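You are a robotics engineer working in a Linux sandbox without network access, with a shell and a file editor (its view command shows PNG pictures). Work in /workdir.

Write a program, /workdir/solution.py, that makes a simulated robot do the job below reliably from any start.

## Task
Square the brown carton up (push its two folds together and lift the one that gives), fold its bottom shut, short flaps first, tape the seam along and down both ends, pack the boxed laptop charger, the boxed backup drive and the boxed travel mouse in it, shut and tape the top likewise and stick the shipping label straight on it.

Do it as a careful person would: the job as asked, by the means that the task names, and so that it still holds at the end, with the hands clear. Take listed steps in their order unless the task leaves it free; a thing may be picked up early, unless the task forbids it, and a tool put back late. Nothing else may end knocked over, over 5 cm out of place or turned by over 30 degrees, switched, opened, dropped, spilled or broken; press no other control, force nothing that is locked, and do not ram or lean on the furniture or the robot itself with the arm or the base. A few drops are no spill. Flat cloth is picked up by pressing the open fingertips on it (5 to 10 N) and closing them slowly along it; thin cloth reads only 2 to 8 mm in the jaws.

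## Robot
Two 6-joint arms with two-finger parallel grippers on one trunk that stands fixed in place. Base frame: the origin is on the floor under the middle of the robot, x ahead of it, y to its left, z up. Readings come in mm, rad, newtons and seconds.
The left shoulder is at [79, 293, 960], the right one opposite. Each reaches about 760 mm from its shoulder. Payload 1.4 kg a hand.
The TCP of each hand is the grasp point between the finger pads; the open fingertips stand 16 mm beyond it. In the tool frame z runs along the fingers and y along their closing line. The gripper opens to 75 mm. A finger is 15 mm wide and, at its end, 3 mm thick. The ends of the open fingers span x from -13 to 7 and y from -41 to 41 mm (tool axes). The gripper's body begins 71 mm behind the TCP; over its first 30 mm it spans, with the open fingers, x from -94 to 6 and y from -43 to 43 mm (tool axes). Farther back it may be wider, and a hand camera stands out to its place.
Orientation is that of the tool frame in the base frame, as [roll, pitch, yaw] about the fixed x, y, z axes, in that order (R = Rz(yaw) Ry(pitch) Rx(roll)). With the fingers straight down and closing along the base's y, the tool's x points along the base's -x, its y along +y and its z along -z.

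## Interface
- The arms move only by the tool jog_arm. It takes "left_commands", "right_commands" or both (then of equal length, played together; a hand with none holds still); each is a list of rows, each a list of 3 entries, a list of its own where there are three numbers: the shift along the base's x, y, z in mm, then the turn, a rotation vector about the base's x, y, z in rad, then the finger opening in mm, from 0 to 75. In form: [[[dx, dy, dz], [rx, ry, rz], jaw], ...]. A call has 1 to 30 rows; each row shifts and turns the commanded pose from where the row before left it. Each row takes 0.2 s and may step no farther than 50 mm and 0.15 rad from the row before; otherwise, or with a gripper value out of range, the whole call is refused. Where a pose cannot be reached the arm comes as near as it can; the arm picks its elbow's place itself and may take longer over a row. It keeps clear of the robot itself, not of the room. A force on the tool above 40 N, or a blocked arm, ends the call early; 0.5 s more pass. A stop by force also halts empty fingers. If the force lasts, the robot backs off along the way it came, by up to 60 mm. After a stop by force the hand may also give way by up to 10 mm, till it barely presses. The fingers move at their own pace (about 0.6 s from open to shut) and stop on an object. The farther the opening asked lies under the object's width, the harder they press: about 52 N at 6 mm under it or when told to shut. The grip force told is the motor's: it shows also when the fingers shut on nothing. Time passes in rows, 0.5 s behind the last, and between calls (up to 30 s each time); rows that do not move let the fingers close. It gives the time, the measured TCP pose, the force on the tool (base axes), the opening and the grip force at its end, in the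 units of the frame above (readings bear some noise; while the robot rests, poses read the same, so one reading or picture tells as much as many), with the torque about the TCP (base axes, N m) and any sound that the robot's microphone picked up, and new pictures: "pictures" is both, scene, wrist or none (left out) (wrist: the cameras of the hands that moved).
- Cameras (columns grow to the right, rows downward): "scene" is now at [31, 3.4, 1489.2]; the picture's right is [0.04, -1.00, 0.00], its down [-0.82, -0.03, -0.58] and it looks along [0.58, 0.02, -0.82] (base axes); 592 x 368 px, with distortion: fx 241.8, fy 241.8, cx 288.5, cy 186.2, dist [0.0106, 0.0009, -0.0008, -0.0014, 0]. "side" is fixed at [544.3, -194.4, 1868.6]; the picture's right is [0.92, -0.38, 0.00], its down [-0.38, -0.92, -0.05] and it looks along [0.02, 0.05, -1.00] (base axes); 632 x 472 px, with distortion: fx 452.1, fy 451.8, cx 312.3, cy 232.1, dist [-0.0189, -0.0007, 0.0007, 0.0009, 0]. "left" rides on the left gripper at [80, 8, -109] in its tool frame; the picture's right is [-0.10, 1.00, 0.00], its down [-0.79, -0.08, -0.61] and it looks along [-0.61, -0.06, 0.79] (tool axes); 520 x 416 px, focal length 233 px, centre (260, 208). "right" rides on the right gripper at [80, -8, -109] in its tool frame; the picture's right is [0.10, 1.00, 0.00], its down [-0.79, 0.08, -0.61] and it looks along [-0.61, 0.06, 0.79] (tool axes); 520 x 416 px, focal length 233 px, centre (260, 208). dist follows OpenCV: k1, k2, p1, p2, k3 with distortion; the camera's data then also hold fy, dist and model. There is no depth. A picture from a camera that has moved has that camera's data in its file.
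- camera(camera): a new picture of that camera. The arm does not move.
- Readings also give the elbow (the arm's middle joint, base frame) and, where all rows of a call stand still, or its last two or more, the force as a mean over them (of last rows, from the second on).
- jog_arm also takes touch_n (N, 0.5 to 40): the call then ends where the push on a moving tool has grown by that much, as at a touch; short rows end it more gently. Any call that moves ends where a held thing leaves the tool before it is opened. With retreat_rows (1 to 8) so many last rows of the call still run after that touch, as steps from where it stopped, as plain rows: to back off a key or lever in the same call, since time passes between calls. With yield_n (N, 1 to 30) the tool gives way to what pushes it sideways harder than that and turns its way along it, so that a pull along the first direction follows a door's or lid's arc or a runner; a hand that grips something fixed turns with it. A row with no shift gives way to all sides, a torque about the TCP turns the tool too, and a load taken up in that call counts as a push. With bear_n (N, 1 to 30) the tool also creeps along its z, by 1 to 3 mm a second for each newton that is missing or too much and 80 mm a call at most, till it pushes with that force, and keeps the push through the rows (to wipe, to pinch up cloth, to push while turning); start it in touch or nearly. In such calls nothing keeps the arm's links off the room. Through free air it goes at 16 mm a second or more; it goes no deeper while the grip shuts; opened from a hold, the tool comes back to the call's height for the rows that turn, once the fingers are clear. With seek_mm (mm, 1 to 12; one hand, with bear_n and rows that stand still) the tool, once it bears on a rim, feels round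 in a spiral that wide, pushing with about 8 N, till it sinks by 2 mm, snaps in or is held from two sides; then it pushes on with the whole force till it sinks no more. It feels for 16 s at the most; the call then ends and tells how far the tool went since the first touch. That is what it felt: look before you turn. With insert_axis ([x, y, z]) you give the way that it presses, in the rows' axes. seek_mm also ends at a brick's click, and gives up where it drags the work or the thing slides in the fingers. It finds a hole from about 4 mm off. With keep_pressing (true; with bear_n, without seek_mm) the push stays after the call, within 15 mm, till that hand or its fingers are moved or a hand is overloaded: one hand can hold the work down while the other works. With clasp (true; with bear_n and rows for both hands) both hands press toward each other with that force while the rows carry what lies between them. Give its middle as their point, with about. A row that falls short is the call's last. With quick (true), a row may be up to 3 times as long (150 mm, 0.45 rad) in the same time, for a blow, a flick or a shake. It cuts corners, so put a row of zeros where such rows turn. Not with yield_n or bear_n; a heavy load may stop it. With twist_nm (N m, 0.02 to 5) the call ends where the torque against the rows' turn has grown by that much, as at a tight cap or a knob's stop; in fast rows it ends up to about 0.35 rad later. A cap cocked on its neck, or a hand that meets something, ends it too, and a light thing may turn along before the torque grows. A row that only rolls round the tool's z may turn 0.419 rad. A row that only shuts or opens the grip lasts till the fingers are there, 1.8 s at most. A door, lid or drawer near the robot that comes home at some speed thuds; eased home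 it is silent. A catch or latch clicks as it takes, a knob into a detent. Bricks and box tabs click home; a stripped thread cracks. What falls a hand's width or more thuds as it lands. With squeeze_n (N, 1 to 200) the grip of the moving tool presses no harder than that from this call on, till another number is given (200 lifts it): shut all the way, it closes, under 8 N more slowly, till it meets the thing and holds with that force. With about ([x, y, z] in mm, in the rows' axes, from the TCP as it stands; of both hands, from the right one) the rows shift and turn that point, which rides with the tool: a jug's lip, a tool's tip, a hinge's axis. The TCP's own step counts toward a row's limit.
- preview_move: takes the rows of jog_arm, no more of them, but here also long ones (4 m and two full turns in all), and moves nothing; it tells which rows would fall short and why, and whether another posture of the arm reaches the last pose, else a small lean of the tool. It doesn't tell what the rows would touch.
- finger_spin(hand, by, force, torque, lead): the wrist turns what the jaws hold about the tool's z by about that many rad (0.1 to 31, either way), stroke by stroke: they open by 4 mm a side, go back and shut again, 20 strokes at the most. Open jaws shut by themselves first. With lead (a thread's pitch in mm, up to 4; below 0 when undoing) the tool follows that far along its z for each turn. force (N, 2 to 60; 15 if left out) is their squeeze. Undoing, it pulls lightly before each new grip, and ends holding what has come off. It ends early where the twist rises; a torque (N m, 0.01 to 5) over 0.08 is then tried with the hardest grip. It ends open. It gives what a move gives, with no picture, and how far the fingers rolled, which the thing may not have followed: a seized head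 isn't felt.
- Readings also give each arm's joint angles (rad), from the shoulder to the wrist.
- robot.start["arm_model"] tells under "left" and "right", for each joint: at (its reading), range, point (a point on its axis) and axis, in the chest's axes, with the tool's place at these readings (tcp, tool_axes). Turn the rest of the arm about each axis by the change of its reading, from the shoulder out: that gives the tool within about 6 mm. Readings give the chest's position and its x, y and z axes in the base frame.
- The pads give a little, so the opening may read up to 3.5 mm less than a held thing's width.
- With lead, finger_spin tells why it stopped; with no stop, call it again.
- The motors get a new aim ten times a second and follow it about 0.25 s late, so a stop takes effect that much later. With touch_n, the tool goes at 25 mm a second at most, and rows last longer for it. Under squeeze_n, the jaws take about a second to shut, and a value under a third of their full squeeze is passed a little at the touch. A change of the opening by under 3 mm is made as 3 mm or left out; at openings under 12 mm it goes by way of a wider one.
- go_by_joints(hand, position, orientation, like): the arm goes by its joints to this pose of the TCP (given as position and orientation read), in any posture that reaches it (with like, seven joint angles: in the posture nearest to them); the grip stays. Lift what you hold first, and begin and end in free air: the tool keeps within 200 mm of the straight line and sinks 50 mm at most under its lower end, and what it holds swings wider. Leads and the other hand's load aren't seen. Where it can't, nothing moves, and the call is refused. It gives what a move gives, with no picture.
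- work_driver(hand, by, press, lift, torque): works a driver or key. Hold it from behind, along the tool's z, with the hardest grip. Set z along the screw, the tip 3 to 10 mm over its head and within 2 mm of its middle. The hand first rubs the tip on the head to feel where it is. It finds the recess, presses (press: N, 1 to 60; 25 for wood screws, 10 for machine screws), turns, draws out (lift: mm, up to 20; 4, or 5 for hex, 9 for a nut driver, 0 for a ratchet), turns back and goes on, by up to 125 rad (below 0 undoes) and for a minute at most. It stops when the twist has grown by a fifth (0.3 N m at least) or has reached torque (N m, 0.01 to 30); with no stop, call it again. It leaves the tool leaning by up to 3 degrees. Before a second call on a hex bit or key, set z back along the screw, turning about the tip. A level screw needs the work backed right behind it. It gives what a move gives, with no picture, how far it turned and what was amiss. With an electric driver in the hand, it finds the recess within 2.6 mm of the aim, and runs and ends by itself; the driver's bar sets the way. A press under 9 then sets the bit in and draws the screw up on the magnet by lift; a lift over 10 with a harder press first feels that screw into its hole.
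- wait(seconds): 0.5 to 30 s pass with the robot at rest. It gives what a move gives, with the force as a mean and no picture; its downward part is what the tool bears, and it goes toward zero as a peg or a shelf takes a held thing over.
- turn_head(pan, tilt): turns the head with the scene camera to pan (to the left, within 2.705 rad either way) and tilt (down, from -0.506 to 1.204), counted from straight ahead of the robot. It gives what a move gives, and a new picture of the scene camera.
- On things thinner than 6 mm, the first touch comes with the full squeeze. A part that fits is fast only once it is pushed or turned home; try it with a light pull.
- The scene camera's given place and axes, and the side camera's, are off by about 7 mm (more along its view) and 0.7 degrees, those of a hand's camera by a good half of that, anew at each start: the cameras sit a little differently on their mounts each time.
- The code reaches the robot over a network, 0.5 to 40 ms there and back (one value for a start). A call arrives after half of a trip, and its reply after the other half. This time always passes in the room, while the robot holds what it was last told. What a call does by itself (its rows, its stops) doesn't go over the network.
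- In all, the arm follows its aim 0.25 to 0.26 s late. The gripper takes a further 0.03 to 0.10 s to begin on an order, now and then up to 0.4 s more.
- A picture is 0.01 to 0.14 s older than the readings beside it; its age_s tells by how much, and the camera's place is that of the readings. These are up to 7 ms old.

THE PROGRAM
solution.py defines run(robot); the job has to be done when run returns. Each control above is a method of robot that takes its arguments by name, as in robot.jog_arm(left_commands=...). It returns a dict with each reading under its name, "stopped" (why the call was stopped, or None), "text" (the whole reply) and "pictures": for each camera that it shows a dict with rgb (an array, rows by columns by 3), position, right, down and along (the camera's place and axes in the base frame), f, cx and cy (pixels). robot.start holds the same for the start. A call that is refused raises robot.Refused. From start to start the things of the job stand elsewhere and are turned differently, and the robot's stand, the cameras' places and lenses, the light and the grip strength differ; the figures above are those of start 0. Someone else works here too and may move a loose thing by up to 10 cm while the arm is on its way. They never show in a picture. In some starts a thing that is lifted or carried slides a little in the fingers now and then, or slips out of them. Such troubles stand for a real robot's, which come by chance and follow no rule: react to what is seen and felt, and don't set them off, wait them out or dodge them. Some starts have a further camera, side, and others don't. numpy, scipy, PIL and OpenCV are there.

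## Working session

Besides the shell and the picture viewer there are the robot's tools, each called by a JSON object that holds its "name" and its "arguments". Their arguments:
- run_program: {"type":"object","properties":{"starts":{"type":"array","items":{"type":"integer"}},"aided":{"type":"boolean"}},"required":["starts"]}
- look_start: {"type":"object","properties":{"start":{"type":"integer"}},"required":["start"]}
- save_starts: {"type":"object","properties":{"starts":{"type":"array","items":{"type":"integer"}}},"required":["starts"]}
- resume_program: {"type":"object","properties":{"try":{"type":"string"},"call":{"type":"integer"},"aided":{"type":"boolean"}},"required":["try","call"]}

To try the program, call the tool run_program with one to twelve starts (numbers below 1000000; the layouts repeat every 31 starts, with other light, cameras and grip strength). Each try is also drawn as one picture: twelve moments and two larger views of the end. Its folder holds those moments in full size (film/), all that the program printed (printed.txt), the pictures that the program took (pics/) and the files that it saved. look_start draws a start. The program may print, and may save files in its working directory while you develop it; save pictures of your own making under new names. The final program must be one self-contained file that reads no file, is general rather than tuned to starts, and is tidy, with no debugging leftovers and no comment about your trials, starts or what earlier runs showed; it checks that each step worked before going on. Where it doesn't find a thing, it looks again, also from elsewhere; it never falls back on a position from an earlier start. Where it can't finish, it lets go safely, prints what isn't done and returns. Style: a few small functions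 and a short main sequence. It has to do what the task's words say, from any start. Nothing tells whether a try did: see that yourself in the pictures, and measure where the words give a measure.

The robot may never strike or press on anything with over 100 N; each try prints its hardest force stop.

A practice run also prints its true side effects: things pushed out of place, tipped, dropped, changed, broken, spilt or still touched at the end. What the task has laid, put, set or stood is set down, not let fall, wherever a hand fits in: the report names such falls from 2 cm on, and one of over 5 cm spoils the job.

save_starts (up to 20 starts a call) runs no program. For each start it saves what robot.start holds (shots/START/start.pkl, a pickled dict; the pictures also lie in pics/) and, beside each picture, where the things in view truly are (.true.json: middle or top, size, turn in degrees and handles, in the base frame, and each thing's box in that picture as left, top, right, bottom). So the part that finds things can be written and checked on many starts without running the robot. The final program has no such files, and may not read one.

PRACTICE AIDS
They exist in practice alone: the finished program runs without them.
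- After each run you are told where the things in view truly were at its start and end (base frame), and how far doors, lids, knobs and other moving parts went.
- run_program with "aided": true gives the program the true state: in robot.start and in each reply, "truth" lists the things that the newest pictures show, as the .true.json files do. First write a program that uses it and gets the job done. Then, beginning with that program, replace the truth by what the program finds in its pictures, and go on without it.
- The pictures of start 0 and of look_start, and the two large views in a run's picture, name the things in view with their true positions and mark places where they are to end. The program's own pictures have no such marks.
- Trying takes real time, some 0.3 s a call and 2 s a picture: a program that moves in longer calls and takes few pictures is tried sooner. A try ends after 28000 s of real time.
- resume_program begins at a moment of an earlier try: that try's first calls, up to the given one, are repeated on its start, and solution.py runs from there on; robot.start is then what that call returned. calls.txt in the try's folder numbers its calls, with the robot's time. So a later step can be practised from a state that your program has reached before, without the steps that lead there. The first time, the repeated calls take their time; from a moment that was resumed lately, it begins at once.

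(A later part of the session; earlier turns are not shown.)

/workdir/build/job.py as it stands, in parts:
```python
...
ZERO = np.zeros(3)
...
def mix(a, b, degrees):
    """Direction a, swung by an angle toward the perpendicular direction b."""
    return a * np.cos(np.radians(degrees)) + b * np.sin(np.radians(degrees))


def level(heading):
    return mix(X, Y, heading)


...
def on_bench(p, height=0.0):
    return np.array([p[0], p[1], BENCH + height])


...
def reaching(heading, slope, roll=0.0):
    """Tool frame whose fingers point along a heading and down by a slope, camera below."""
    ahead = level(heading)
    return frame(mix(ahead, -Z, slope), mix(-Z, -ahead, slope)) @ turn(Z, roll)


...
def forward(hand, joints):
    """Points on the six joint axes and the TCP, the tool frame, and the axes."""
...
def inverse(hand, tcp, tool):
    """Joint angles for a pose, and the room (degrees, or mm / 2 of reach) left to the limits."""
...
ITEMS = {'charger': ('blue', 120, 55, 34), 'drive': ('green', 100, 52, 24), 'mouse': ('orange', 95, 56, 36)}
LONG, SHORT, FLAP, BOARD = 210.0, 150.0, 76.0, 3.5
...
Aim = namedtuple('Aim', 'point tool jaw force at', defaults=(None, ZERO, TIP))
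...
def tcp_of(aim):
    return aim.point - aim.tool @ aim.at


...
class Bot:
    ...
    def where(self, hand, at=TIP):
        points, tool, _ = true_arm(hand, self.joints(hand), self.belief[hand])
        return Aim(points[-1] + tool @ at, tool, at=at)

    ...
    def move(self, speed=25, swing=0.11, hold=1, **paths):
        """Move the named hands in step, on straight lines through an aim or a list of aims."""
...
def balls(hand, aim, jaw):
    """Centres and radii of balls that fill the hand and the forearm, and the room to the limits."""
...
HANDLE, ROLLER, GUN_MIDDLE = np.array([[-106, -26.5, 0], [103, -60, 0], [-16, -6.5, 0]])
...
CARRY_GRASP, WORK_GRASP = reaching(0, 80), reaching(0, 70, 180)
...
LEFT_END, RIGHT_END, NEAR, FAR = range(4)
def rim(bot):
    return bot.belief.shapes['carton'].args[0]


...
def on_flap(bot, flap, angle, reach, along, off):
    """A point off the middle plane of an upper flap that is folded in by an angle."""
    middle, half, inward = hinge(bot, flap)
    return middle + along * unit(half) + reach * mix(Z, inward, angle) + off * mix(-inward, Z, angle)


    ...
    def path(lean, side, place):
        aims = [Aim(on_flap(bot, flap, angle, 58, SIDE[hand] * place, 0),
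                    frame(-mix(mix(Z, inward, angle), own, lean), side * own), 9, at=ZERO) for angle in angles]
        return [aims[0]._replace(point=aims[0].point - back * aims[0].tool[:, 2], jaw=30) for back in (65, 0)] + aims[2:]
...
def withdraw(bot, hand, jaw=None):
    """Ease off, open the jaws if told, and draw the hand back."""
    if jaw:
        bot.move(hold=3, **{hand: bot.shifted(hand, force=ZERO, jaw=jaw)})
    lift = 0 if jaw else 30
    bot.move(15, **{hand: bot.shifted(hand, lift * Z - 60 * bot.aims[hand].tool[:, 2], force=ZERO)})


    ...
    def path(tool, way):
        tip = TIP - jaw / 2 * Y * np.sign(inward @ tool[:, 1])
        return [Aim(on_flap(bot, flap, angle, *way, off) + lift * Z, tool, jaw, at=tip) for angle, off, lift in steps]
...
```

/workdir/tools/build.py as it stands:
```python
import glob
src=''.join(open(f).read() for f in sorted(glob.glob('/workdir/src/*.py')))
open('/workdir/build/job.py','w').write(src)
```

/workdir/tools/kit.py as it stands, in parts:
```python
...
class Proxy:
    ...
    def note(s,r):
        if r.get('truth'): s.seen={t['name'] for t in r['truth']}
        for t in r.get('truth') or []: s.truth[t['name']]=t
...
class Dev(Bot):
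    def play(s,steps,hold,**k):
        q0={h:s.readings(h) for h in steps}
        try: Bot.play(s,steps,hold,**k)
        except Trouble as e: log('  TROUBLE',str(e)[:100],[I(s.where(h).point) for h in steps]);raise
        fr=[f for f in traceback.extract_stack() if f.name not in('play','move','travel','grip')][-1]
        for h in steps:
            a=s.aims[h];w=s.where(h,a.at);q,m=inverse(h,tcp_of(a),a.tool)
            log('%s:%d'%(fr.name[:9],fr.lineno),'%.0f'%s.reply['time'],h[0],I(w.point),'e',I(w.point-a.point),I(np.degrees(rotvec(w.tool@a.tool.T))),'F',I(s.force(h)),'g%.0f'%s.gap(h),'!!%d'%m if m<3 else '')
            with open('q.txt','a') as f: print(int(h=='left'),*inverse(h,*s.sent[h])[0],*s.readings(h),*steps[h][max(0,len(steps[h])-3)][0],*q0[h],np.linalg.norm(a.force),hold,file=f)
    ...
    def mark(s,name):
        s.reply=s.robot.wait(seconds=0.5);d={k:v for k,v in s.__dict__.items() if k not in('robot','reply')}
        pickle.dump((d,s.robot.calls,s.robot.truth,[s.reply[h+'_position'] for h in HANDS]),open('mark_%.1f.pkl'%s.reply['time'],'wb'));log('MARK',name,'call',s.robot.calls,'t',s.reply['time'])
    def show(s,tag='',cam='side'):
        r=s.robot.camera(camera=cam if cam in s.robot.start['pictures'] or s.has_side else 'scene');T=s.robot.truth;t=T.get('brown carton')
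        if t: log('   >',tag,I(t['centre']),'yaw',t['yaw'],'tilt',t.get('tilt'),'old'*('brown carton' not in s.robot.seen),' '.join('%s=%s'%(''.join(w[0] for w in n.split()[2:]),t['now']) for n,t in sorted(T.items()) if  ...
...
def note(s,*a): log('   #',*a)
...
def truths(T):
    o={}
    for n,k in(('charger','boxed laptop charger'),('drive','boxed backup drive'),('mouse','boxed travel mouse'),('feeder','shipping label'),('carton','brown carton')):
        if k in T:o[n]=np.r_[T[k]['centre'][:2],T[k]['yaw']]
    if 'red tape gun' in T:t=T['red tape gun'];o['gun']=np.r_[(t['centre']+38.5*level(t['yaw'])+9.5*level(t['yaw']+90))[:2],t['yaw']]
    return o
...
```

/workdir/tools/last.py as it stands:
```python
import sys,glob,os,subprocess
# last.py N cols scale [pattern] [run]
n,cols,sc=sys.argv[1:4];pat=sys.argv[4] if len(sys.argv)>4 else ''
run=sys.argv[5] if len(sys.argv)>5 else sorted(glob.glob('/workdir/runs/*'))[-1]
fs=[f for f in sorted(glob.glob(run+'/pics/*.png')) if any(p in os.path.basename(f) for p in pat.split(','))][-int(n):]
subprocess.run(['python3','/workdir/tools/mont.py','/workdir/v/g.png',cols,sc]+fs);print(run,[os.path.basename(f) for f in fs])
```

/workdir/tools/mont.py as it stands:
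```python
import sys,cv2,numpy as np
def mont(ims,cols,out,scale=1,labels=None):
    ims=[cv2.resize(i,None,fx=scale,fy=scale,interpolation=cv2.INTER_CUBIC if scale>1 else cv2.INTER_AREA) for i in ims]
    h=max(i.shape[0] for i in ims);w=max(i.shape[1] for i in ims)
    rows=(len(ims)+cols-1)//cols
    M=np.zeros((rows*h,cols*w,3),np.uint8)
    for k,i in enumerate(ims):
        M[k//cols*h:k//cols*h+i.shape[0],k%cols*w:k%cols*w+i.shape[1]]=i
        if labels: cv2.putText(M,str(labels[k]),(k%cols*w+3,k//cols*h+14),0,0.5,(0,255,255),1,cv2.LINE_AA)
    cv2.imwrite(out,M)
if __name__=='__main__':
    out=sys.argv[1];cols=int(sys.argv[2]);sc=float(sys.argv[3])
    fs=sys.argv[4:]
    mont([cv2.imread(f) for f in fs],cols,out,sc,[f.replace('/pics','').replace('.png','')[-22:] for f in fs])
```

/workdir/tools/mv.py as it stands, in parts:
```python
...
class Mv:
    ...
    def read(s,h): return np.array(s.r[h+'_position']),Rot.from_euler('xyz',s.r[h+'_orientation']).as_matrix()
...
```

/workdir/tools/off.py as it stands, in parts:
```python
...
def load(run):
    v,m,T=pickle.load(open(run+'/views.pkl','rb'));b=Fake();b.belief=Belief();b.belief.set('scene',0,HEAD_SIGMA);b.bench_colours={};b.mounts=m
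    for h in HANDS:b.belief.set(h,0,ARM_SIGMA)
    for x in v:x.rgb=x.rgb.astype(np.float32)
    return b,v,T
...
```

View /workdir/v/g.png

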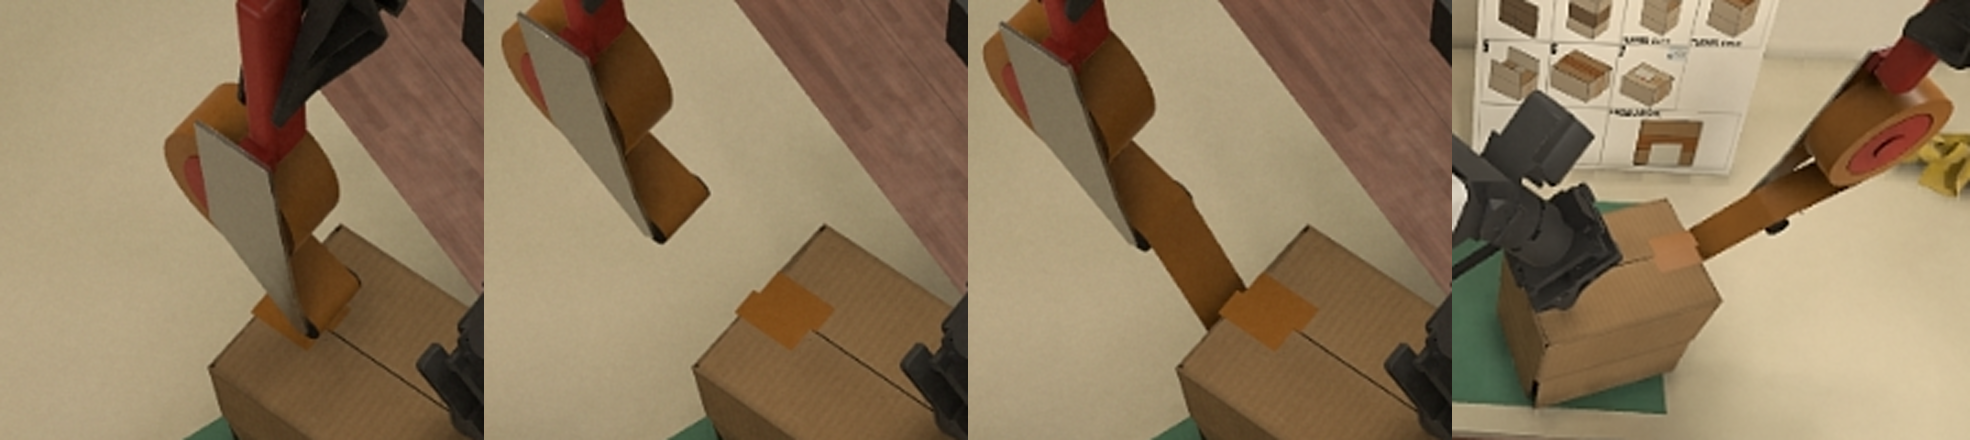

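```bash
cd /workdir
cat > tools/s5.py <<'E'
import sys;sys.path.insert(0,'/workdir/build')
from job import *
def gun_pose(c,psi,rim,along,h,tilt,G):
    a=level(psi);x,y=mix(-Z,a,tilt),mix(-a,-Z,tilt);A=np.column_stack([x,y,np.cross(x,y)])
    p=on_bench(c,rim+1.75+h)+along*a
    return Aim(p,A@G,None,ZERO,G.T@(ROLLER-HANDLE)),A
PATH=[(-160,-40,15),(-120.5,-58,15),(-120.5,0,15),(-100,12,10),(0,12,-15),(60,12,-40),(108,12,-55),(120.5,-20,-57),(120.5,-58,-57),(135,-58,-25),(170,-20,-30)]
if __name__=='__main__':
  for roll in(180,0):
   for sl in(50,70,90):
    G=reaching(0,sl,roll)
    for psi in range(90,200,15):
        best=[]
        for cx in range(380,601,30):
            for cy in range(-300,151,40):
                r=99
                for rim in(167,94.5):
                    for p in PATH:
                        a,_=gun_pose((cx,cy),psi,rim,*p,G);r=min(r,inverse('right',tcp_of(a),a.tool)[1])
                        if r<0:break
                    if r<0:break
                if r>0:best.append((round(r),cx,cy))
        if best:print(roll,sl,psi,len(best),sorted(best)[::-1][:5])
E
python3 tools/s5.py; python3 - <<'E'
import pickle,numpy as np
L=pickle.load(open('/workdir/tools/layouts.pkl','rb'));print(type(L),len(L));x=L[0] if isinstance(L,list) else list(L.items())[0];print(x)
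E
```

```text
180 50 105 10 [(13, 440, -260), (13, 410, -260), (11, 380, -300), (9, 470, -220), (9, 410, -300)]
180 50 120 10 [(14, 410, -140), (12, 410, -180), (11, 380, -180), (10, 380, -220), (9, 440, -140)]
180 50 135 5 [(11, 380, -60), (8, 380, -20), (6, 380, -100), (1, 410, -20), (0, 380, -140)]
180 70 90 28 [(28, 560, -300), (25, 530, -300), (24, 590, -300), (23, 530, -260), (23, 500, -300)]
180 70 105 46 [(30, 560, -180), (29, 530, -220), (29, 500, -260), (28, 530, -260), (28, 470, -300)]
180 70 120 55 [(30, 500, -100), (30, 500, -140), (29, 500, -60), (29, 470, -180), (28, 470, -140)]
180 70 135 39 [(31, 440, 20), (31, 440, -20), (30, 440, 60), (29, 440, -60), (27, 410, 60)]
180 70 150 15 [(22, 380, 20), (22, 380, -20), (21, 380, 60), (19, 380, -60), (18, 380, 100)]
180 90 90 47 [(30, 590, -260), (29, 590, -300), (28, 590, -220), (27, 560, -260), (25, 560, -220)]
180 90 105 63 [(34, 590, -140), (30, 560, -140), (29, 590, -100), (29, 590, -180), (29, 560, -100)]
180 90 120 66 [(35, 590, -20), (35, 560, -20), (33, 530, -20), (32, 530, 20), (30, 590, -60)]
180 90 135 50 [(36, 500, 100), (35, 470, 100), (34, 440, 100), (30, 410, 100), (28, 500, 60)]
180 90 150 20 [(25, 410, 140), (25, 380, 140), (21, 440, 140), (18, 440, 100), (18, 410, 100)]
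180 90 165 3 [(10, 380, 140), (4, 410, 100), (4, 380, 100)]
<class 'dict'> 31
(0, {'mat': array([ 545., -100.,    2.]), 'charger': array([401., 106.,  69.]), 'drive': array([509.,  51.,  73.]), 'mouse': array([490., 237., 179.]), 'feeder': array([607.,  66., -94.]), 'flat': array([ 531.23173553, -232.81730377,  -86.        ]), 'T': {'brown carton': {'name': 'brown carton', 'centre': [526.0, -158.0, 742.0], 'size': [210.0, 91.0, 4.0], 'yaw': -86.0, 'tilt': 0, 'foot_top_z': [740.0, 743.0], 'box': [40, 180, 155, 222]}, 'boxed laptop charger': {'name': 'boxed laptop charger', 'centre': [401.0, 106.0, 757.0], 'size': [120.0, 55.0, 34.0], 'yaw': 69.0, 'tilt': 0, 'foot_top_z': [740.0, 774.0], 'box': [170, 98, 268, 169]}, 'brown carton inside': {'name': 'brown carton inside', 'top': [486.0, -161.0, 818.0], 'size': [198.0, 138.0], 'yaw': -86.0}, 'boxed backup drive': {'name': 'boxed backup drive', 'centre': [509.0, 51.0, 752.0], 'size': [100.0, 52.0, 24.0], 'yaw': 73.0, 'tilt': 0, 'foot_top_z': [740.0, 764.0], 'box': [166, 176, 232, 219]}, 'boxed travel mouse': {'name': 'boxed travel mouse', 'centre': [490.0, 237.0, 758.0], 'size': [95.0, 56.0, 36.0], 'yaw': 179.0, 'tilt': 0, 'foot_top_z': [740.0, 776.0], 'box': [293, 150, 339, 215]}, 'shipping label': {'name': 'shipping label', 'centre': [607.0, 66.0, 815.0], 'size': [76.0, 114.0, 0.0], 'yaw': -94.0, 'tilt': 0, 'foot_top_z': [814.0, 816.0], 'box': [205, 242, 238, 283]}, 'brown carton left bottom flap': {'name': 'brown carton left bottom flap', 'centre': [444.0, -134.0, 748.0], 'handles': [[416.0, -160.0, 749.0]], 'moves': 'turns', 'axis': [0.08, -1.0, 0.03], 'pivot': [482.0, -131.0, 748.0], 'now': 0.0, 'shut_open': [90.0, 0.0], 'box': [7, 140, 128, 197]}, 'brown carton front bottom flap': {'name': 'brown carton front bottom flap',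 'centre': [442.0, -165.0, 742.0], 'handles': [[410.0, -133.0, 742.0]], 'moves': 'turns', 'axis': [-0.08, 1.0, 0.0], 'pivot': [480.0, -162.0, 742.0], 'now': 0.0, 'shut_open': [90.0, 0.0], 'box': [0, 136, 128, 193]}, 'brown carton back bottom flap': {'name': 'brown carton back bottom flap', 'centre': [454.0, -314.0, 751.0], 'handles': [[427.0, -350.0, 751.0]], 'moves': 'turns', 'axis': [0.08, -1.0, 0.0], 'pivot': [492.0, -311.0, 751.0], 'now': 0.0, 'shut_open': [90.0, 0.0], 'box': [0, 154, 41, 201]}, 'brown carton left wall': {'name': 'brown carton left wall', 'centre': [523.0, -128.0, 748.0], 'moves': 'turns', 'axis': [-1.0, -0.08, 0.0], 'pivot': [529.0, -203.0, 749.0], 'now': 2.0, 'shut_open': [90.0, 0.0], 'box': [44, 183, 153, 232]}, 'label feeder': {'name': 'label feeder', 'centre': [633.0, 64.0, 777.0], 'size': [120.0, 118.0, 75.0], 'yaw': -94.0, 'tilt': 0, 'foot_top_z': [740.0, 815.0], 'box': [205, 225, 251, 290]}, 'brown carton back wall': {'name': 'brown carton back wall', 'centre': [537.0, -308.0, 751.0], 'moves': 'turns', 'axis': [-1.0, -0.08, 0.0], 'pivot': [545.0, -412.0, 749.0], 'now': 178.0, 'shut_open': [90.0, 0.0], 'box': [0, 194, 79, 243]}, 'brown carton left top flap': {'name': 'brown carton left top flap', 'centre': [603.0, -122.0, 748.0], 'handles': [[633.0, -120.0, 748.0]], 'moves': 'turns', 'axis': [-0.08, 1.0, -0.03], 'pivot': [565.0, -125.0, 748.0], 'now': 0.0, 'shut_open': [90.0, 0.0], 'box': [79, 222, 156, 257]}, 'brown carton front top flap': {'name': 'brown carton front top flap', 'centre': [609.0, -152.0, 742.0], 'handles': [[639.0, -149.0, 742.0]], 'moves': 'turns', 'axis': [0.08, -1.0, 0.0], 'pivot': [571.0, -155.0, 742.0], 'now': 0.0, 'shut_open': [90.0, 0.0], 'box': [79, 222, 157, 255]}, 'brown carton back top flap': {'name': 'brown carton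 back top flap', 'centre': [621.0, -301.0, 751.0], 'handles': [[650.0, -299.0, 751.0]], 'moves': 'turns', 'axis': [-0.08, 1.0, 0.0], 'pivot': [583.0, -304.0, 751.0], 'now': 0.0, 'shut_open': [90.0, 0.0], 'box': [0, 234, 101, 268]}}})
```

```bash
cd /workdir; cat > tools/plan_view.py <<'E'
import sys,pickle;sys.path[:0]=['/workdir/build','/workdir/tools']
from job import *
from kit import truths
L=pickle.load(open('/workdir/tools/layouts.pkl','rb'))
S=0.2
def px(p): return np.c_[(500-p[:,1])*S,(950-p[:,0])*S].astype(np.int32)
def rect(p,l,w,off=(0,0)):
    u,v=level(p[2])[:2],level(p[2]+90)[:2];c=p[:2]+off[0]*u+off[1]*v
    return np.array([c+a*l/2*u+b*w/2*v for a,b in((1,1),(1,-1),(-1,-1),(-1,1))])
ims=[]
for k,d in L.items():
    im=np.full((160,236,3),255,np.uint8)
    for x in(300,400,500,600,700):cv2.polylines(im,[px(np.array([[x,500],[x,-700]]))],0,(225,225,225))
    for y in range(-600,500,200):cv2.polylines(im,[px(np.array([[150,y],[950,y]]))],0,(180,180,180) if y==0 else(225,225,225))
    cv2.polylines(im,[px(rect(d['mat'],360,360))],1,(0,160,0))
    cv2.polylines(im,[px(rect(d['flat'],360,243))],1,(40,100,160))
    for n,c in(('charger',(255,0,0)),('drive',(0,120,0)),('mouse',(0,140,255))):cv2.fillPoly(im,[px(rect(d[n],*ITEMS[n][1:3]))],c)
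    cv2.fillPoly(im,[px(rect(d['feeder'],120,118,(0,26)))],(60,60,60))
    t=truths(d['T'])
    if 'gun' in d or 'gun' in t:
        g=d.get('gun',t.get('gun'));cv2.fillPoly(im,[px(rect(g,106,106))],(0,0,255));cv2.fillPoly(im,[px(rect(g,130,23,(-127,-26)))],(0,0,200));cv2.fillPoly(im,[px(rect(g,70,40,(80,-50)))],(0,0,120))
    cv2.putText(im,str(k),(3,155),0,.45,(0,0,0));cv2.rectangle(im,(0,0),(235,159),0);ims.append(im)
ims.append(ims[0]*0+255)
cv2.imwrite('/workdir/v/g.png',np.vstack([np.hstack(ims[i:i+8]) for i in range(0,32,8)]))
E
python3 tools/plan_view.py
```

```text
Traceback (most recent call last):
  File "/workdir/tools/plan_view.py", line 16, in <module>
    cv2.polylines(im,[px(rect(d['flat'],360,243))],1,(40,100,160))
                              ~^^^^^^^^
KeyError: 'flat'
```

View /workdir/v/g.png

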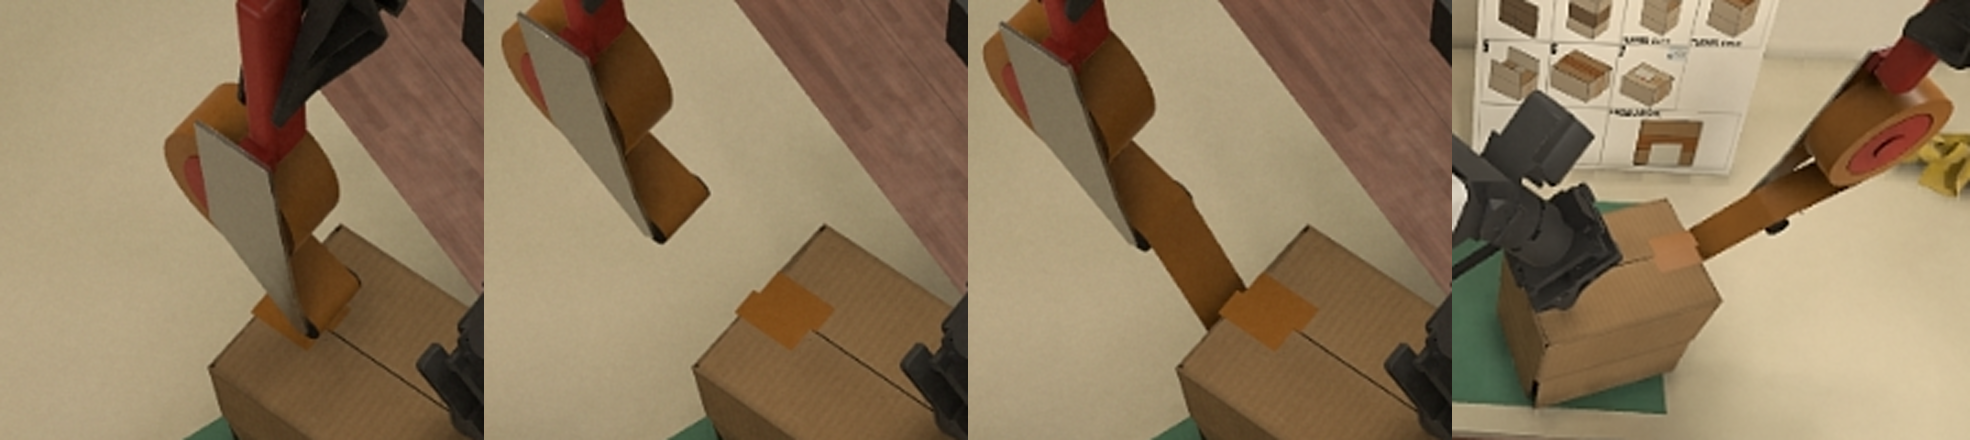

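```bash
cd /workdir; sed -i "s/    cv2.polylines(im,\[px(rect(d\['flat'\],360,243))\],1,(40,100,160))/    if 'flat' in d:cv2.polylines(im,[px(rect(d['flat'],360,243))],1,(40,100,160))/; s/(('charger',(255,0,0)),('drive',(0,120,0)),('mouse',(0,140,255))):cv2/(('charger',(255,0,0)),('drive',(0,120,0)),('mouse',(0,140,255))):n in d and cv2/; s/    cv2.fillPoly(im,\[px(rect(d\['feeder'\]/    'feeder' in d and cv2.fillPoly(im,[px(rect(d['feeder']/" tools/plan_view.py; python3 tools/plan_view.py
```

```text
(no output)
```

View /workdir/v/g.png

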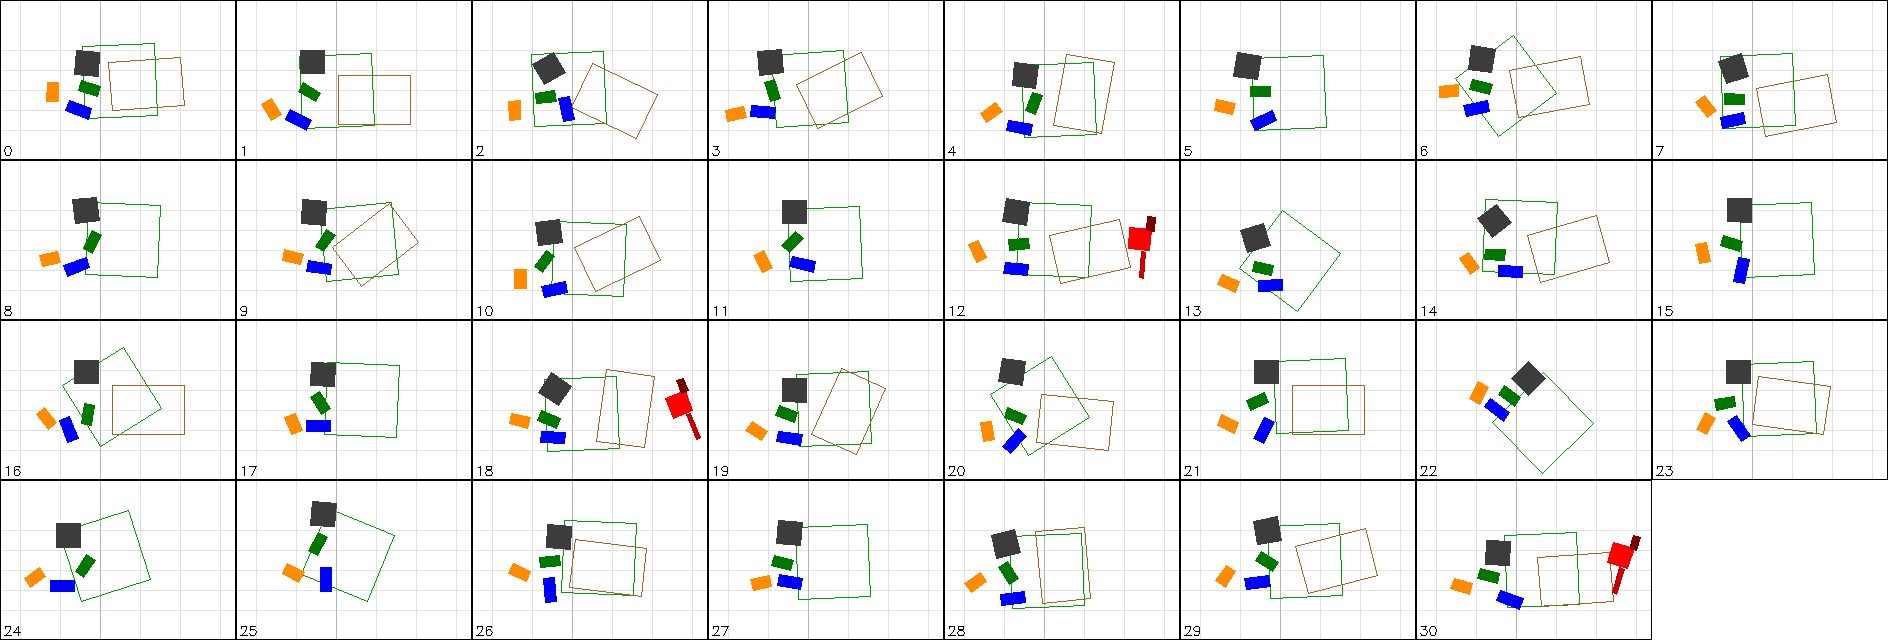

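```bash
cd /workdir; cat > tools/s6.py <<'E'
import sys;sys.path[:0]=['/workdir/build','/workdir/tools']
from s5 import *
# gun balls in gun frame
GB=np.array([[53*np.cos(a)*.6,53*np.sin(a)*.6,z,22] for a in np.arange(0,6.28,.8) for z in(-8,5)]+[[x,-26,0,17] for x in range(-185,-50,20)]+[[x,y,z,14] for x,y in((50,-40),(75,-50),(103,-58),(90,-35),(60,-15)) for z in(-17,0,13)],float)
def rightballs(c,psi,rim,p,G):
    a,A=gun_pose(c,psi,rim,*p,G);C,r,room=balls('right',a,22)
    q=inverse('right',tcp_of(a),a.tool)[0];P=forward('right',q)[0]
    return np.vstack([C,a.point+(GB[:,:3]-ROLLER)@A.T,np.linspace(P[1],P[2],6)]),np.r_[r,GB[:,3],[45]*6],room
def test(c,psi,sl,rim,side=1,verbose=False):
    G=reaching(0,sl,180);RB=[rightballs(c,psi,rim,p,G) for p in PATH[4:]]
    room=min(r[2] for r in RB+[rightballs(c,psi,rim,p,G) for p in PATH[:4]])
    if room<4:return None
    C=np.vstack([r[0] for r in RB]);R=np.concatenate([r[1] for r in RB]);best=(-99,)
    for al in(50,20,-10):
      pt=on_bench(c,rim+2)+al*level(psi)+side*58*level(psi-90)
      for s in(25,40,55,70):
        for h in range(-150,1,15):
          for roll in range(-180,180,45):
            a=Aim(pt,reaching(h,s,roll));q,rm=inverse('left',tcp_of(a),a.tool)
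            if rm<6:continue
            L,r,_=balls('left',a,0)
            top=((L[:,2]-r-pt[2]+2)/np.clip(np.r_[TIP[2]-HAND_BALLS[:,2],[100]*9]/100,.15,1))[:len(HAND_BALLS)].min()
            if top<10:continue
            g=min((cdist(L,C)-r[:,None]-R).min(),2*rm)
            if g>best[0]:best=(round(g),al,h,s,roll,round(rm))
    return round(room),best
if __name__=='__main__':
  for psi in(100,110,120,130,140):
    for c in((420,-140),(470,-140),(420,-200),(470,-220)):
        print(psi,c,[test(c,psi,sl,rim) for sl in(70,) for rim in(167,94.5)],flush=True)
E
time python3 tools/s6.py
```

```text
100 (420, -140) [(13, (-38, 50, -75, 40, -45, 41)), (13, (-34, 50, -90, 55, -90, 12))]
100 (470, -140) [(17, (-49, 20, -45, 55, -90, 16)), (17, (-40, 50, -75, 40, -90, 31))]
100 (420, -200) [(15, (-38, 50, -90, 40, -45, 7)), (15, (-35, 50, -75, 55, -90, 15))]
100 (470, -220) [(21, (-45, 50, -60, 40, -90, 23)), (21, (-40, 50, -75, 40, -90, 12))]
110 (420, -140) [(17, (-33, 20, -75, 40, -90, 42)), (17, (-26, 50, -90, 40, -45, 36))]
110 (470, -140) [(22, (-37, 20, -60, 40, -90, 39)), (22, (-28, 50, -75, 40, -90, 37))]
110 (420, -200) [(19, (-28, 50, -90, 40, -90, 16)), (19, (-15, 50, -90, 40, -45, 22))]
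110 (470, -220) [(26, (-29, 50, -75, 40, -90, 12)), (26, (-34, 50, -60, 40, -45, 28))]
120 (420, -140) [(22, (-1, 50, -90, 40, -45, 33)), (22, (8, 50, -105, 40, -90, 15))]
120 (470, -140) [(28, (-17, 50, -90, 40, -90, 12)), (28, (-8, 50, -90, 40, -45, 20))]
120 (420, -200) [(23, (8, 50, -90, 40, -45, 20)), (23, (23, 50, -90, 40, -45, 29))]
120 (470, -220) [(23, (-13, 50, -75, 40, -45, 13)), (30, (-5, 50, -105, 40, 45, 7))]
130 (420, -140) [(26, (34, 20, -90, 40, -45, 26)), (26, (34, 20, -90, 40, -45, 36))]
130 (470, -140) [(17, (21, 50, -90, 40, -45, 18)), (32, (27, 50, -90, 40, -45, 26))]
130 (420, -200) [(22, (27, 50, -90, 40, -45, 26)), (23, (34, 20, -90, 40, -45, 21))]
130 (470, -220) [None, (15, (17, 50, -90, 40, -45, 9))]
140 (420, -140) [(13, (34, 20, -90, 40, -45, 32)), (24, (34, 20, -90, 40, -45, 41))]
140 (470, -140) [None, (8, (34, 20, -90, 40, -45, 19))]
140 (420, -200) [None, (12, (34, 20, -90, 40, -45, 26))]
140 (470, -220) [None, None]
real	0m9.352s
user	0m8.288s
sys	0m1.260s
```

```bash
cd /workdir; cat > src/66_tape.py <<'E'


# ---------------------------------------------------------------- taping

TOP_RUN, BEND, BEND_RADIUS = 104.0, 24.0, 16.5


def roller_aim(bot, along, height, tilt, force=ZERO):
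    """The gun upright over the seam, its roller's axis so far along the carton and over its top.

    At tilt 0 the gun points straight down; with a negative tilt its handle leads the way.
    """
    pose = bot.belief['carton']
    ahead = level(pose[2])
    x, y = mix(-Z, ahead, tilt), mix(-ahead, -Z, tilt)
    point = on_bench(pose, rim(bot) + BOARD / 2 + height) + along * ahead
    return Aim(point, np.column_stack([x, y, np.cross(x, y)]) @ WORK_GRASP, None, force, WORK_GRASP.T @ (ROLLER - HANDLE))


def on_track(bot, run, push=0.0, off=0.0):
    """The roller at a distance from the middle of its way over the carton; and the outward direction there."""
    side, beyond = np.sign(run), max(0, abs(run) - TOP_RUN)
    angle = 90 * side * min(1, beyond / BEND)
    out = mix(Z, level(bot.belief['carton'][2]), angle)
    aim = roller_aim(bot, np.clip(run, -TOP_RUN, TOP_RUN), -4.5 - max(0, beyond - BEND),
                     np.interp(run, [-100, 0, 100], [18, 0, -57]), -push * out)
    return aim._replace(point=aim.point + (BEND_RADIUS + off) * out), out


class Roller:
    """Steers the gun's roller along its track against the drag of the tape."""

    def __init__(self, bot):
        self.bot, self.shift, self.lead, self.aside = bot, ZERO, 0.0, 0.0

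    def to(self, run, push, off=0.0):
        bot = self.bot
        aim, out = on_track(bot, run, push, off)
        across = level(bot.belief['carton'][2] - 90)
        ahead = np.cross(out, across)
        goal = aim.point + self.shift
        bot.move(6, right=aim._replace(point=goal + self.lead * ahead + self.aside * across))
        miss = bot.where('right', aim.at).point - goal
        self.lead = np.clip(self.lead - 0.5 * miss @ ahead, -10, 30)
        self.aside = np.clip(self.aside - 0.6 * miss @ across, -20, 20)
        if push > 5:
            self.shift = self.shift + 0.7 * (miss @ out) * out
        bot.note('run', run, push, 'miss', np.array([miss @ ahead, miss @ across, miss @ out]), 'lead %.0f %.0f' % (self.lead, self.aside))
E
python3 - <<'E'
s=open('/workdir/tools/kit.py').read()
s=s.replace("        for h in steps:\n            a=s.aims[h]","        for h in steps if fr.name!='to' else ():\n            a=s.aims[h]")
open('/workdir/tools/kit.py','w').write(s)
E
cat > solution.py <<'E'
import sys; sys.path.insert(0,'/workdir/tools')
from kit import *
@guard
def run(b):
    m=level(b.belief['carton'][2]);r=Roller(b)
    b.move(15,right=[on_track(b,-182,0,35)[0],on_track(b,-182,0,8)[0]])
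    r.to(-182,0,4);r.to(-182,4);r.to(-182,8)
    for s in(-170,-158,-146,-134):r.to(s,8)
    for s in(-130,-122,-114,-106,-100):r.to(s,2.5)
    for s in(-100,-88,-74,-60,-45,-30,-15):r.to(s,8)
    b.show();b.mark('half')
    withdraw(b,'left');b.show()
    pt=on_flap(b,FAR,90,18,20,2)
    a=Aim(pt,reaching(-75,40,-70),0)
    b.move(15,left=[a._replace(point=pt+40*Z),a,a._replace(force=-12*Z)]);b.show()
    for s in(0,15,30,45,60,75,88,98):r.to(s,8)
    b.show();b.mark('end')
E
python3 tools/build.py
```

```text
(no output)
```

{"name": "resume_program", "arguments": {"try": "048_start1", "call": 217, "aided": true}}

```text
start 1: the program ran to its end; ended at 497 s after 34 calls; force stops 0; side effects: ct gun is still touched; carton back bottom is still touched; picture: runs/052_start1/film.png
truly, at the start (base frame, mm): brown carton middle [450.0, -115.0, 742.0], turned -90.0 degrees; boxed laptop charger middle [350.0, 186.0, 757.0], turned 62.0 degrees; brown carton inside top [410.0, -115.0, 818.0], turned -90.0 degrees; boxed backup drive middle [489.0, 132.0, 752.0], turned -122.0 degrees; boxed travel mouse middle [402.0, 323.0, 758.0], turned 32.0 degrees; shipping label middle [614.0, 120.0, 815.0], turned -90.0 degrees; brown carton left bottom flap middle [370.0, -85.0, 748.0], turned to 0.0 degrees (shut 90.0, open 0.0); brown carton front bottom flap middle [366.0, -115.0, 742.0], turned to 0.0 degrees (shut 90.0, open 0.0); brown carton left wall middle [450.0, -85.0, 748.0], turned to 2.0 degrees (shut 90.0, open 0.0); brown carton back bottom flap middle [366.0, -265.0, 751.0], turned to 0.0 degrees (shut 90.0, open 0.0); brown carton back wall middle [450.0, -265.0, 751.0], turned to 178.0 degrees (shut 90.0, open 0.0); brown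 carton left top flap middle [530.0, -85.0, 748.0], turned to 0.0 degrees (shut 90.0, open 0.0); brown carton front top flap middle [534.0, -115.0, 742.0], turned to 0.0 degrees (shut 90.0, open 0.0); brown carton back top flap middle [534.0, -265.0, 751.0], turned to 0.0 degrees (shut 90.0, open 0.0); label feeder middle [640.0, 120.0, 777.0], turned -90.0 degrees
truly, at the end (base frame, mm): brown carton middle [369.0, 113.0, 861.0], turned -106.0 degrees; boxed laptop charger middle [350.0, 186.0, 757.0], turned 62.0 degrees; brown carton inside top [442.0, 92.0, 901.0], turned -106.0 degrees; boxed backup drive middle [534.0, 224.0, 752.0], turned -107.0 degrees; boxed travel mouse middle [402.0, 323.0, 758.0], turned 32.0 degrees; shipping label middle [614.0, 120.0, 815.0], turned -90.0 degrees; red tape gun middle [383.0, -62.0, 929.0], turned -82.0 degrees; brown carton right bottom flap middle [424.0, 22.0, 903.0], turned to 90.0 degrees (shut 90.0, open 0.0); brown carton right wall middle [412.0, -14.0, 861.0], turned to 87.5 degrees (shut 90.0, open 0.0); brown carton front bottom flap middle [405.0, 102.0, 907.0], turned to 90.0 degrees (shut 90.0, open 0.0); brown carton right top flap middle [412.0, -13.0, 782.0], turned to 1.4 degrees (shut 90.0, open 0.0); brown carton back bottom flap middle [478.0, 75.0, 907.0], turned to 90.3 degrees (shut 90.0, open 0.0); brown carton back wall middle [514.0, 64.0, 861.0], turned to 92.5 degrees (shut 90.0, open 0.0); brown carton left bottom flap middle [459.0, 155.0, 903.0], turned to 90.0 degrees (shut 90.0, open 0.0); brown carton back top flap middle [514.0, 64.0, 778.0], turned to 0.6 degrees (shut 90.0, open 0.0); brown carton front top flap middle [369.0, 113.0, 778.0], turned to 1.2 degrees (shut 90.0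, open 0.0)
truly, parts that move: brown carton left bottom flap turns from 90 (shut) to 0 (open) degrees: 0 at the start, 0 to 90 on the way, 90 at the end; brown carton front bottom flap turns from 90 (shut) to 0 (open) degrees: 0 at the start, 0 to 90.3 on the way, 90 at the end; brown carton left wall turns from 90 (shut) to 0 (open) degrees: 2 at the start, 2 to 87.9 on the way, 87.5 at the end; brown carton back bottom flap turns from 90 (shut) to 0 (open) degrees: 0 at the start, 0 to 90.3 on the way, 90.3 at the end; brown carton back wall turns from 90 (shut) to 0 (open) degrees: 178 at the start, 92.1 to 178 on the way, 92.5 at the end; brown carton left top flap turns from 90 (shut) to 0 (open) degrees: 0 at the start, 0 to 1.5 on the way, 1.5 at the end; brown carton front top flap turns from 90 (shut) to 0 (open) degrees: 0 at the start, -8.1 to 1.2 on the way, 1.2 at the end; brown carton back top flap turns from 90 (shut) to 0 (open) degrees: 0 at the start, 0 to 6.9 on the way, 0.6 at the end
```

```bash
cd /workdir; tools/lg 80 160; python3 tools/last.py 4 4 0.75
```

```text
run:6 454 r [473 -274 847] e [-3 -1 -3] [0 0 1] F [2 -2 -4] g22 
 # run -182 0 miss [-3.3 -2.2 4.6] lead 2 1
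 # run -182 4 miss [-3.9 -1.5 5.4] lead 4 2
 # run -182 8 miss [-1.6 -1. 1.8] lead 4 3
 # run -170 8 miss [-2.6 0.1 0.5] lead 6 3
 ~ heard: rip
 # run -158 8 miss [-1.3 0.2 -0.3] lead 6 3
 # run -146 8 miss [-0.2 -0.2 -1.8] lead 6 3
 ~ heard: rip
 # run -134 8 miss [0.3 1.1 -0.5] lead 6 2
 # run -130 2.5 miss [2.6 2. 2. ] lead 5 1
 # run -122 2.5 miss [2.4 2.8 1.5] lead 4 -1
 # run -114 2.5 miss [-3.2 1.5 1.8] lead 5 -2
 ~ heard: rip
 # run -106 2.5 miss [-11.6 0.5 -3.8] lead 11 -2
 # run -100 2.5 miss [-17.7 6. -4.6] lead 20 -6
 # run -100 8 miss [-22.9 -12.9 -26.1] lead 30 2
 # run -88 8 miss [-33.2 -12.4 -32.1] lead 30 10
 # run -74 8 miss [-46.1 -7.4 -30. ] lead 30 14
 # run -60 8 miss [-60.5 -5.1 -27.1] lead 30 17
 # run -45 8 miss [-68.4 -9.6 -26.7] lead 30 20
 ~ heard: snap
 # run -30 8 miss [-83.6 2.1 -11.4] lead 30 19
 # run -15 8 miss [-102.3 1.3 -3. ] lead 30 18
 > [363 -167 861] yaw -69 tilt 90 bbf=90.3 fbf=90.3 ftf=-8.1 lbf=90 lw=87.7 rbf=90 
MARK half call 239 t 480.9
withdraw:1075 483 l [369 -68 983] e [3 -2 -2] [0 0 1] F [-1 0 -1] g45 
 > [327 -46 861] yaw -79 tilt 90 bbf=90 fbf=90 lbf=89.7 lw=87.4 rbf=89.8 
run:15 487 l [478 -119 910] e [-3 -2 1] [0 0 0] F [-1 0 15] g0 
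 > [327 -48 863] yaw -79 tilt 90 bbf=90 fbf=90 lbf=89.7 lw=87.4 rbf=89.7 
 # run 0 8 miss [6.7 -27.2 -31.2] lead 27 20
 # run 15 8 miss [-27.7 -33. -25.2] lead 30 20
 # run 30 8 miss [-67.4 -32.6 -0.3] lead 30 20
 # run 45 8 miss [20.4 -4.1 -15.7] lead 20 20
 # run 60 8 miss [-15.8 1.2 5.6] lead 28 19
 # run 75 8 miss [-43.7 -16.7 32. ] lead 30 20
 TROUBLE a pose is out of reach [array([393, 11, 958])]
FAILED Trouble('a pose is out of reach') [('run', 16), ('to', 1192), ('move', 635)]
 > [369 113 861] yaw -106 tilt 90 bbf=90.3 fbf=90 lbf=90 lw=87.5 rbf=90 
/workdir/runs/052_start1 ['278_side.png', '281_side.png', '283_side.png', '291_side.png']
```

View /workdir/v/g.png

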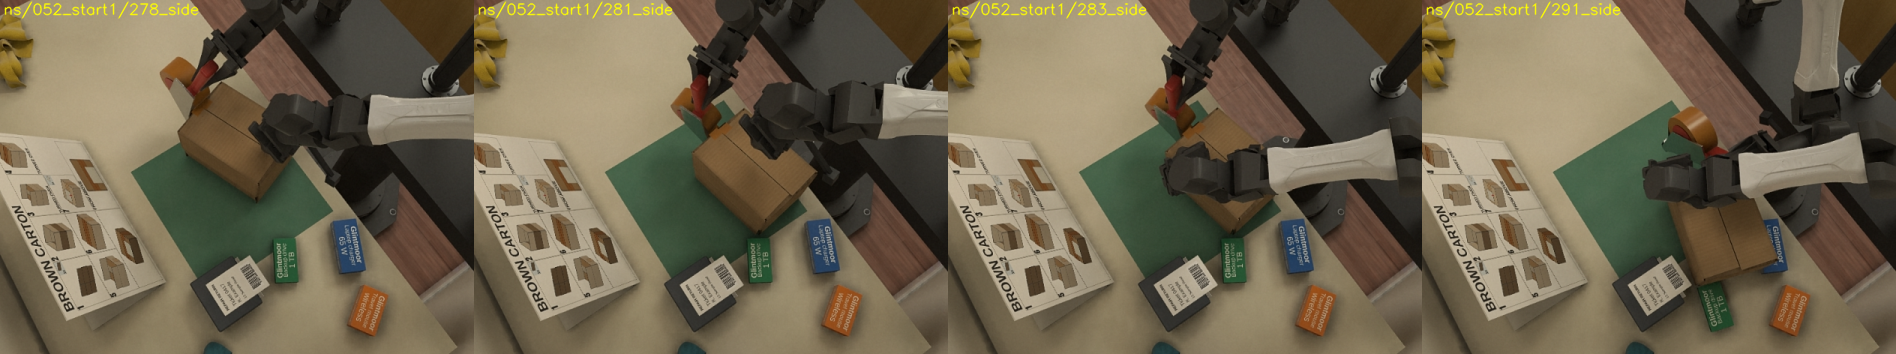

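```bash
cd /workdir; python3 - <<'E'
import cv2,numpy as np
r='runs/052_start1/'
ims=[cv2.resize(cv2.imread(r+'pics/'+f)[y:y+200,x:x+220],None,fx=2.2,fy=2.2,interpolation=cv2.INTER_CUBIC) for f,x,y in(('278_side.png',190,50),('281_side.png',230,110),('291_side.png',260,180))]
cv2.imwrite('v/g.png',np.hstack(ims))
E
```

```text
(no output)
```

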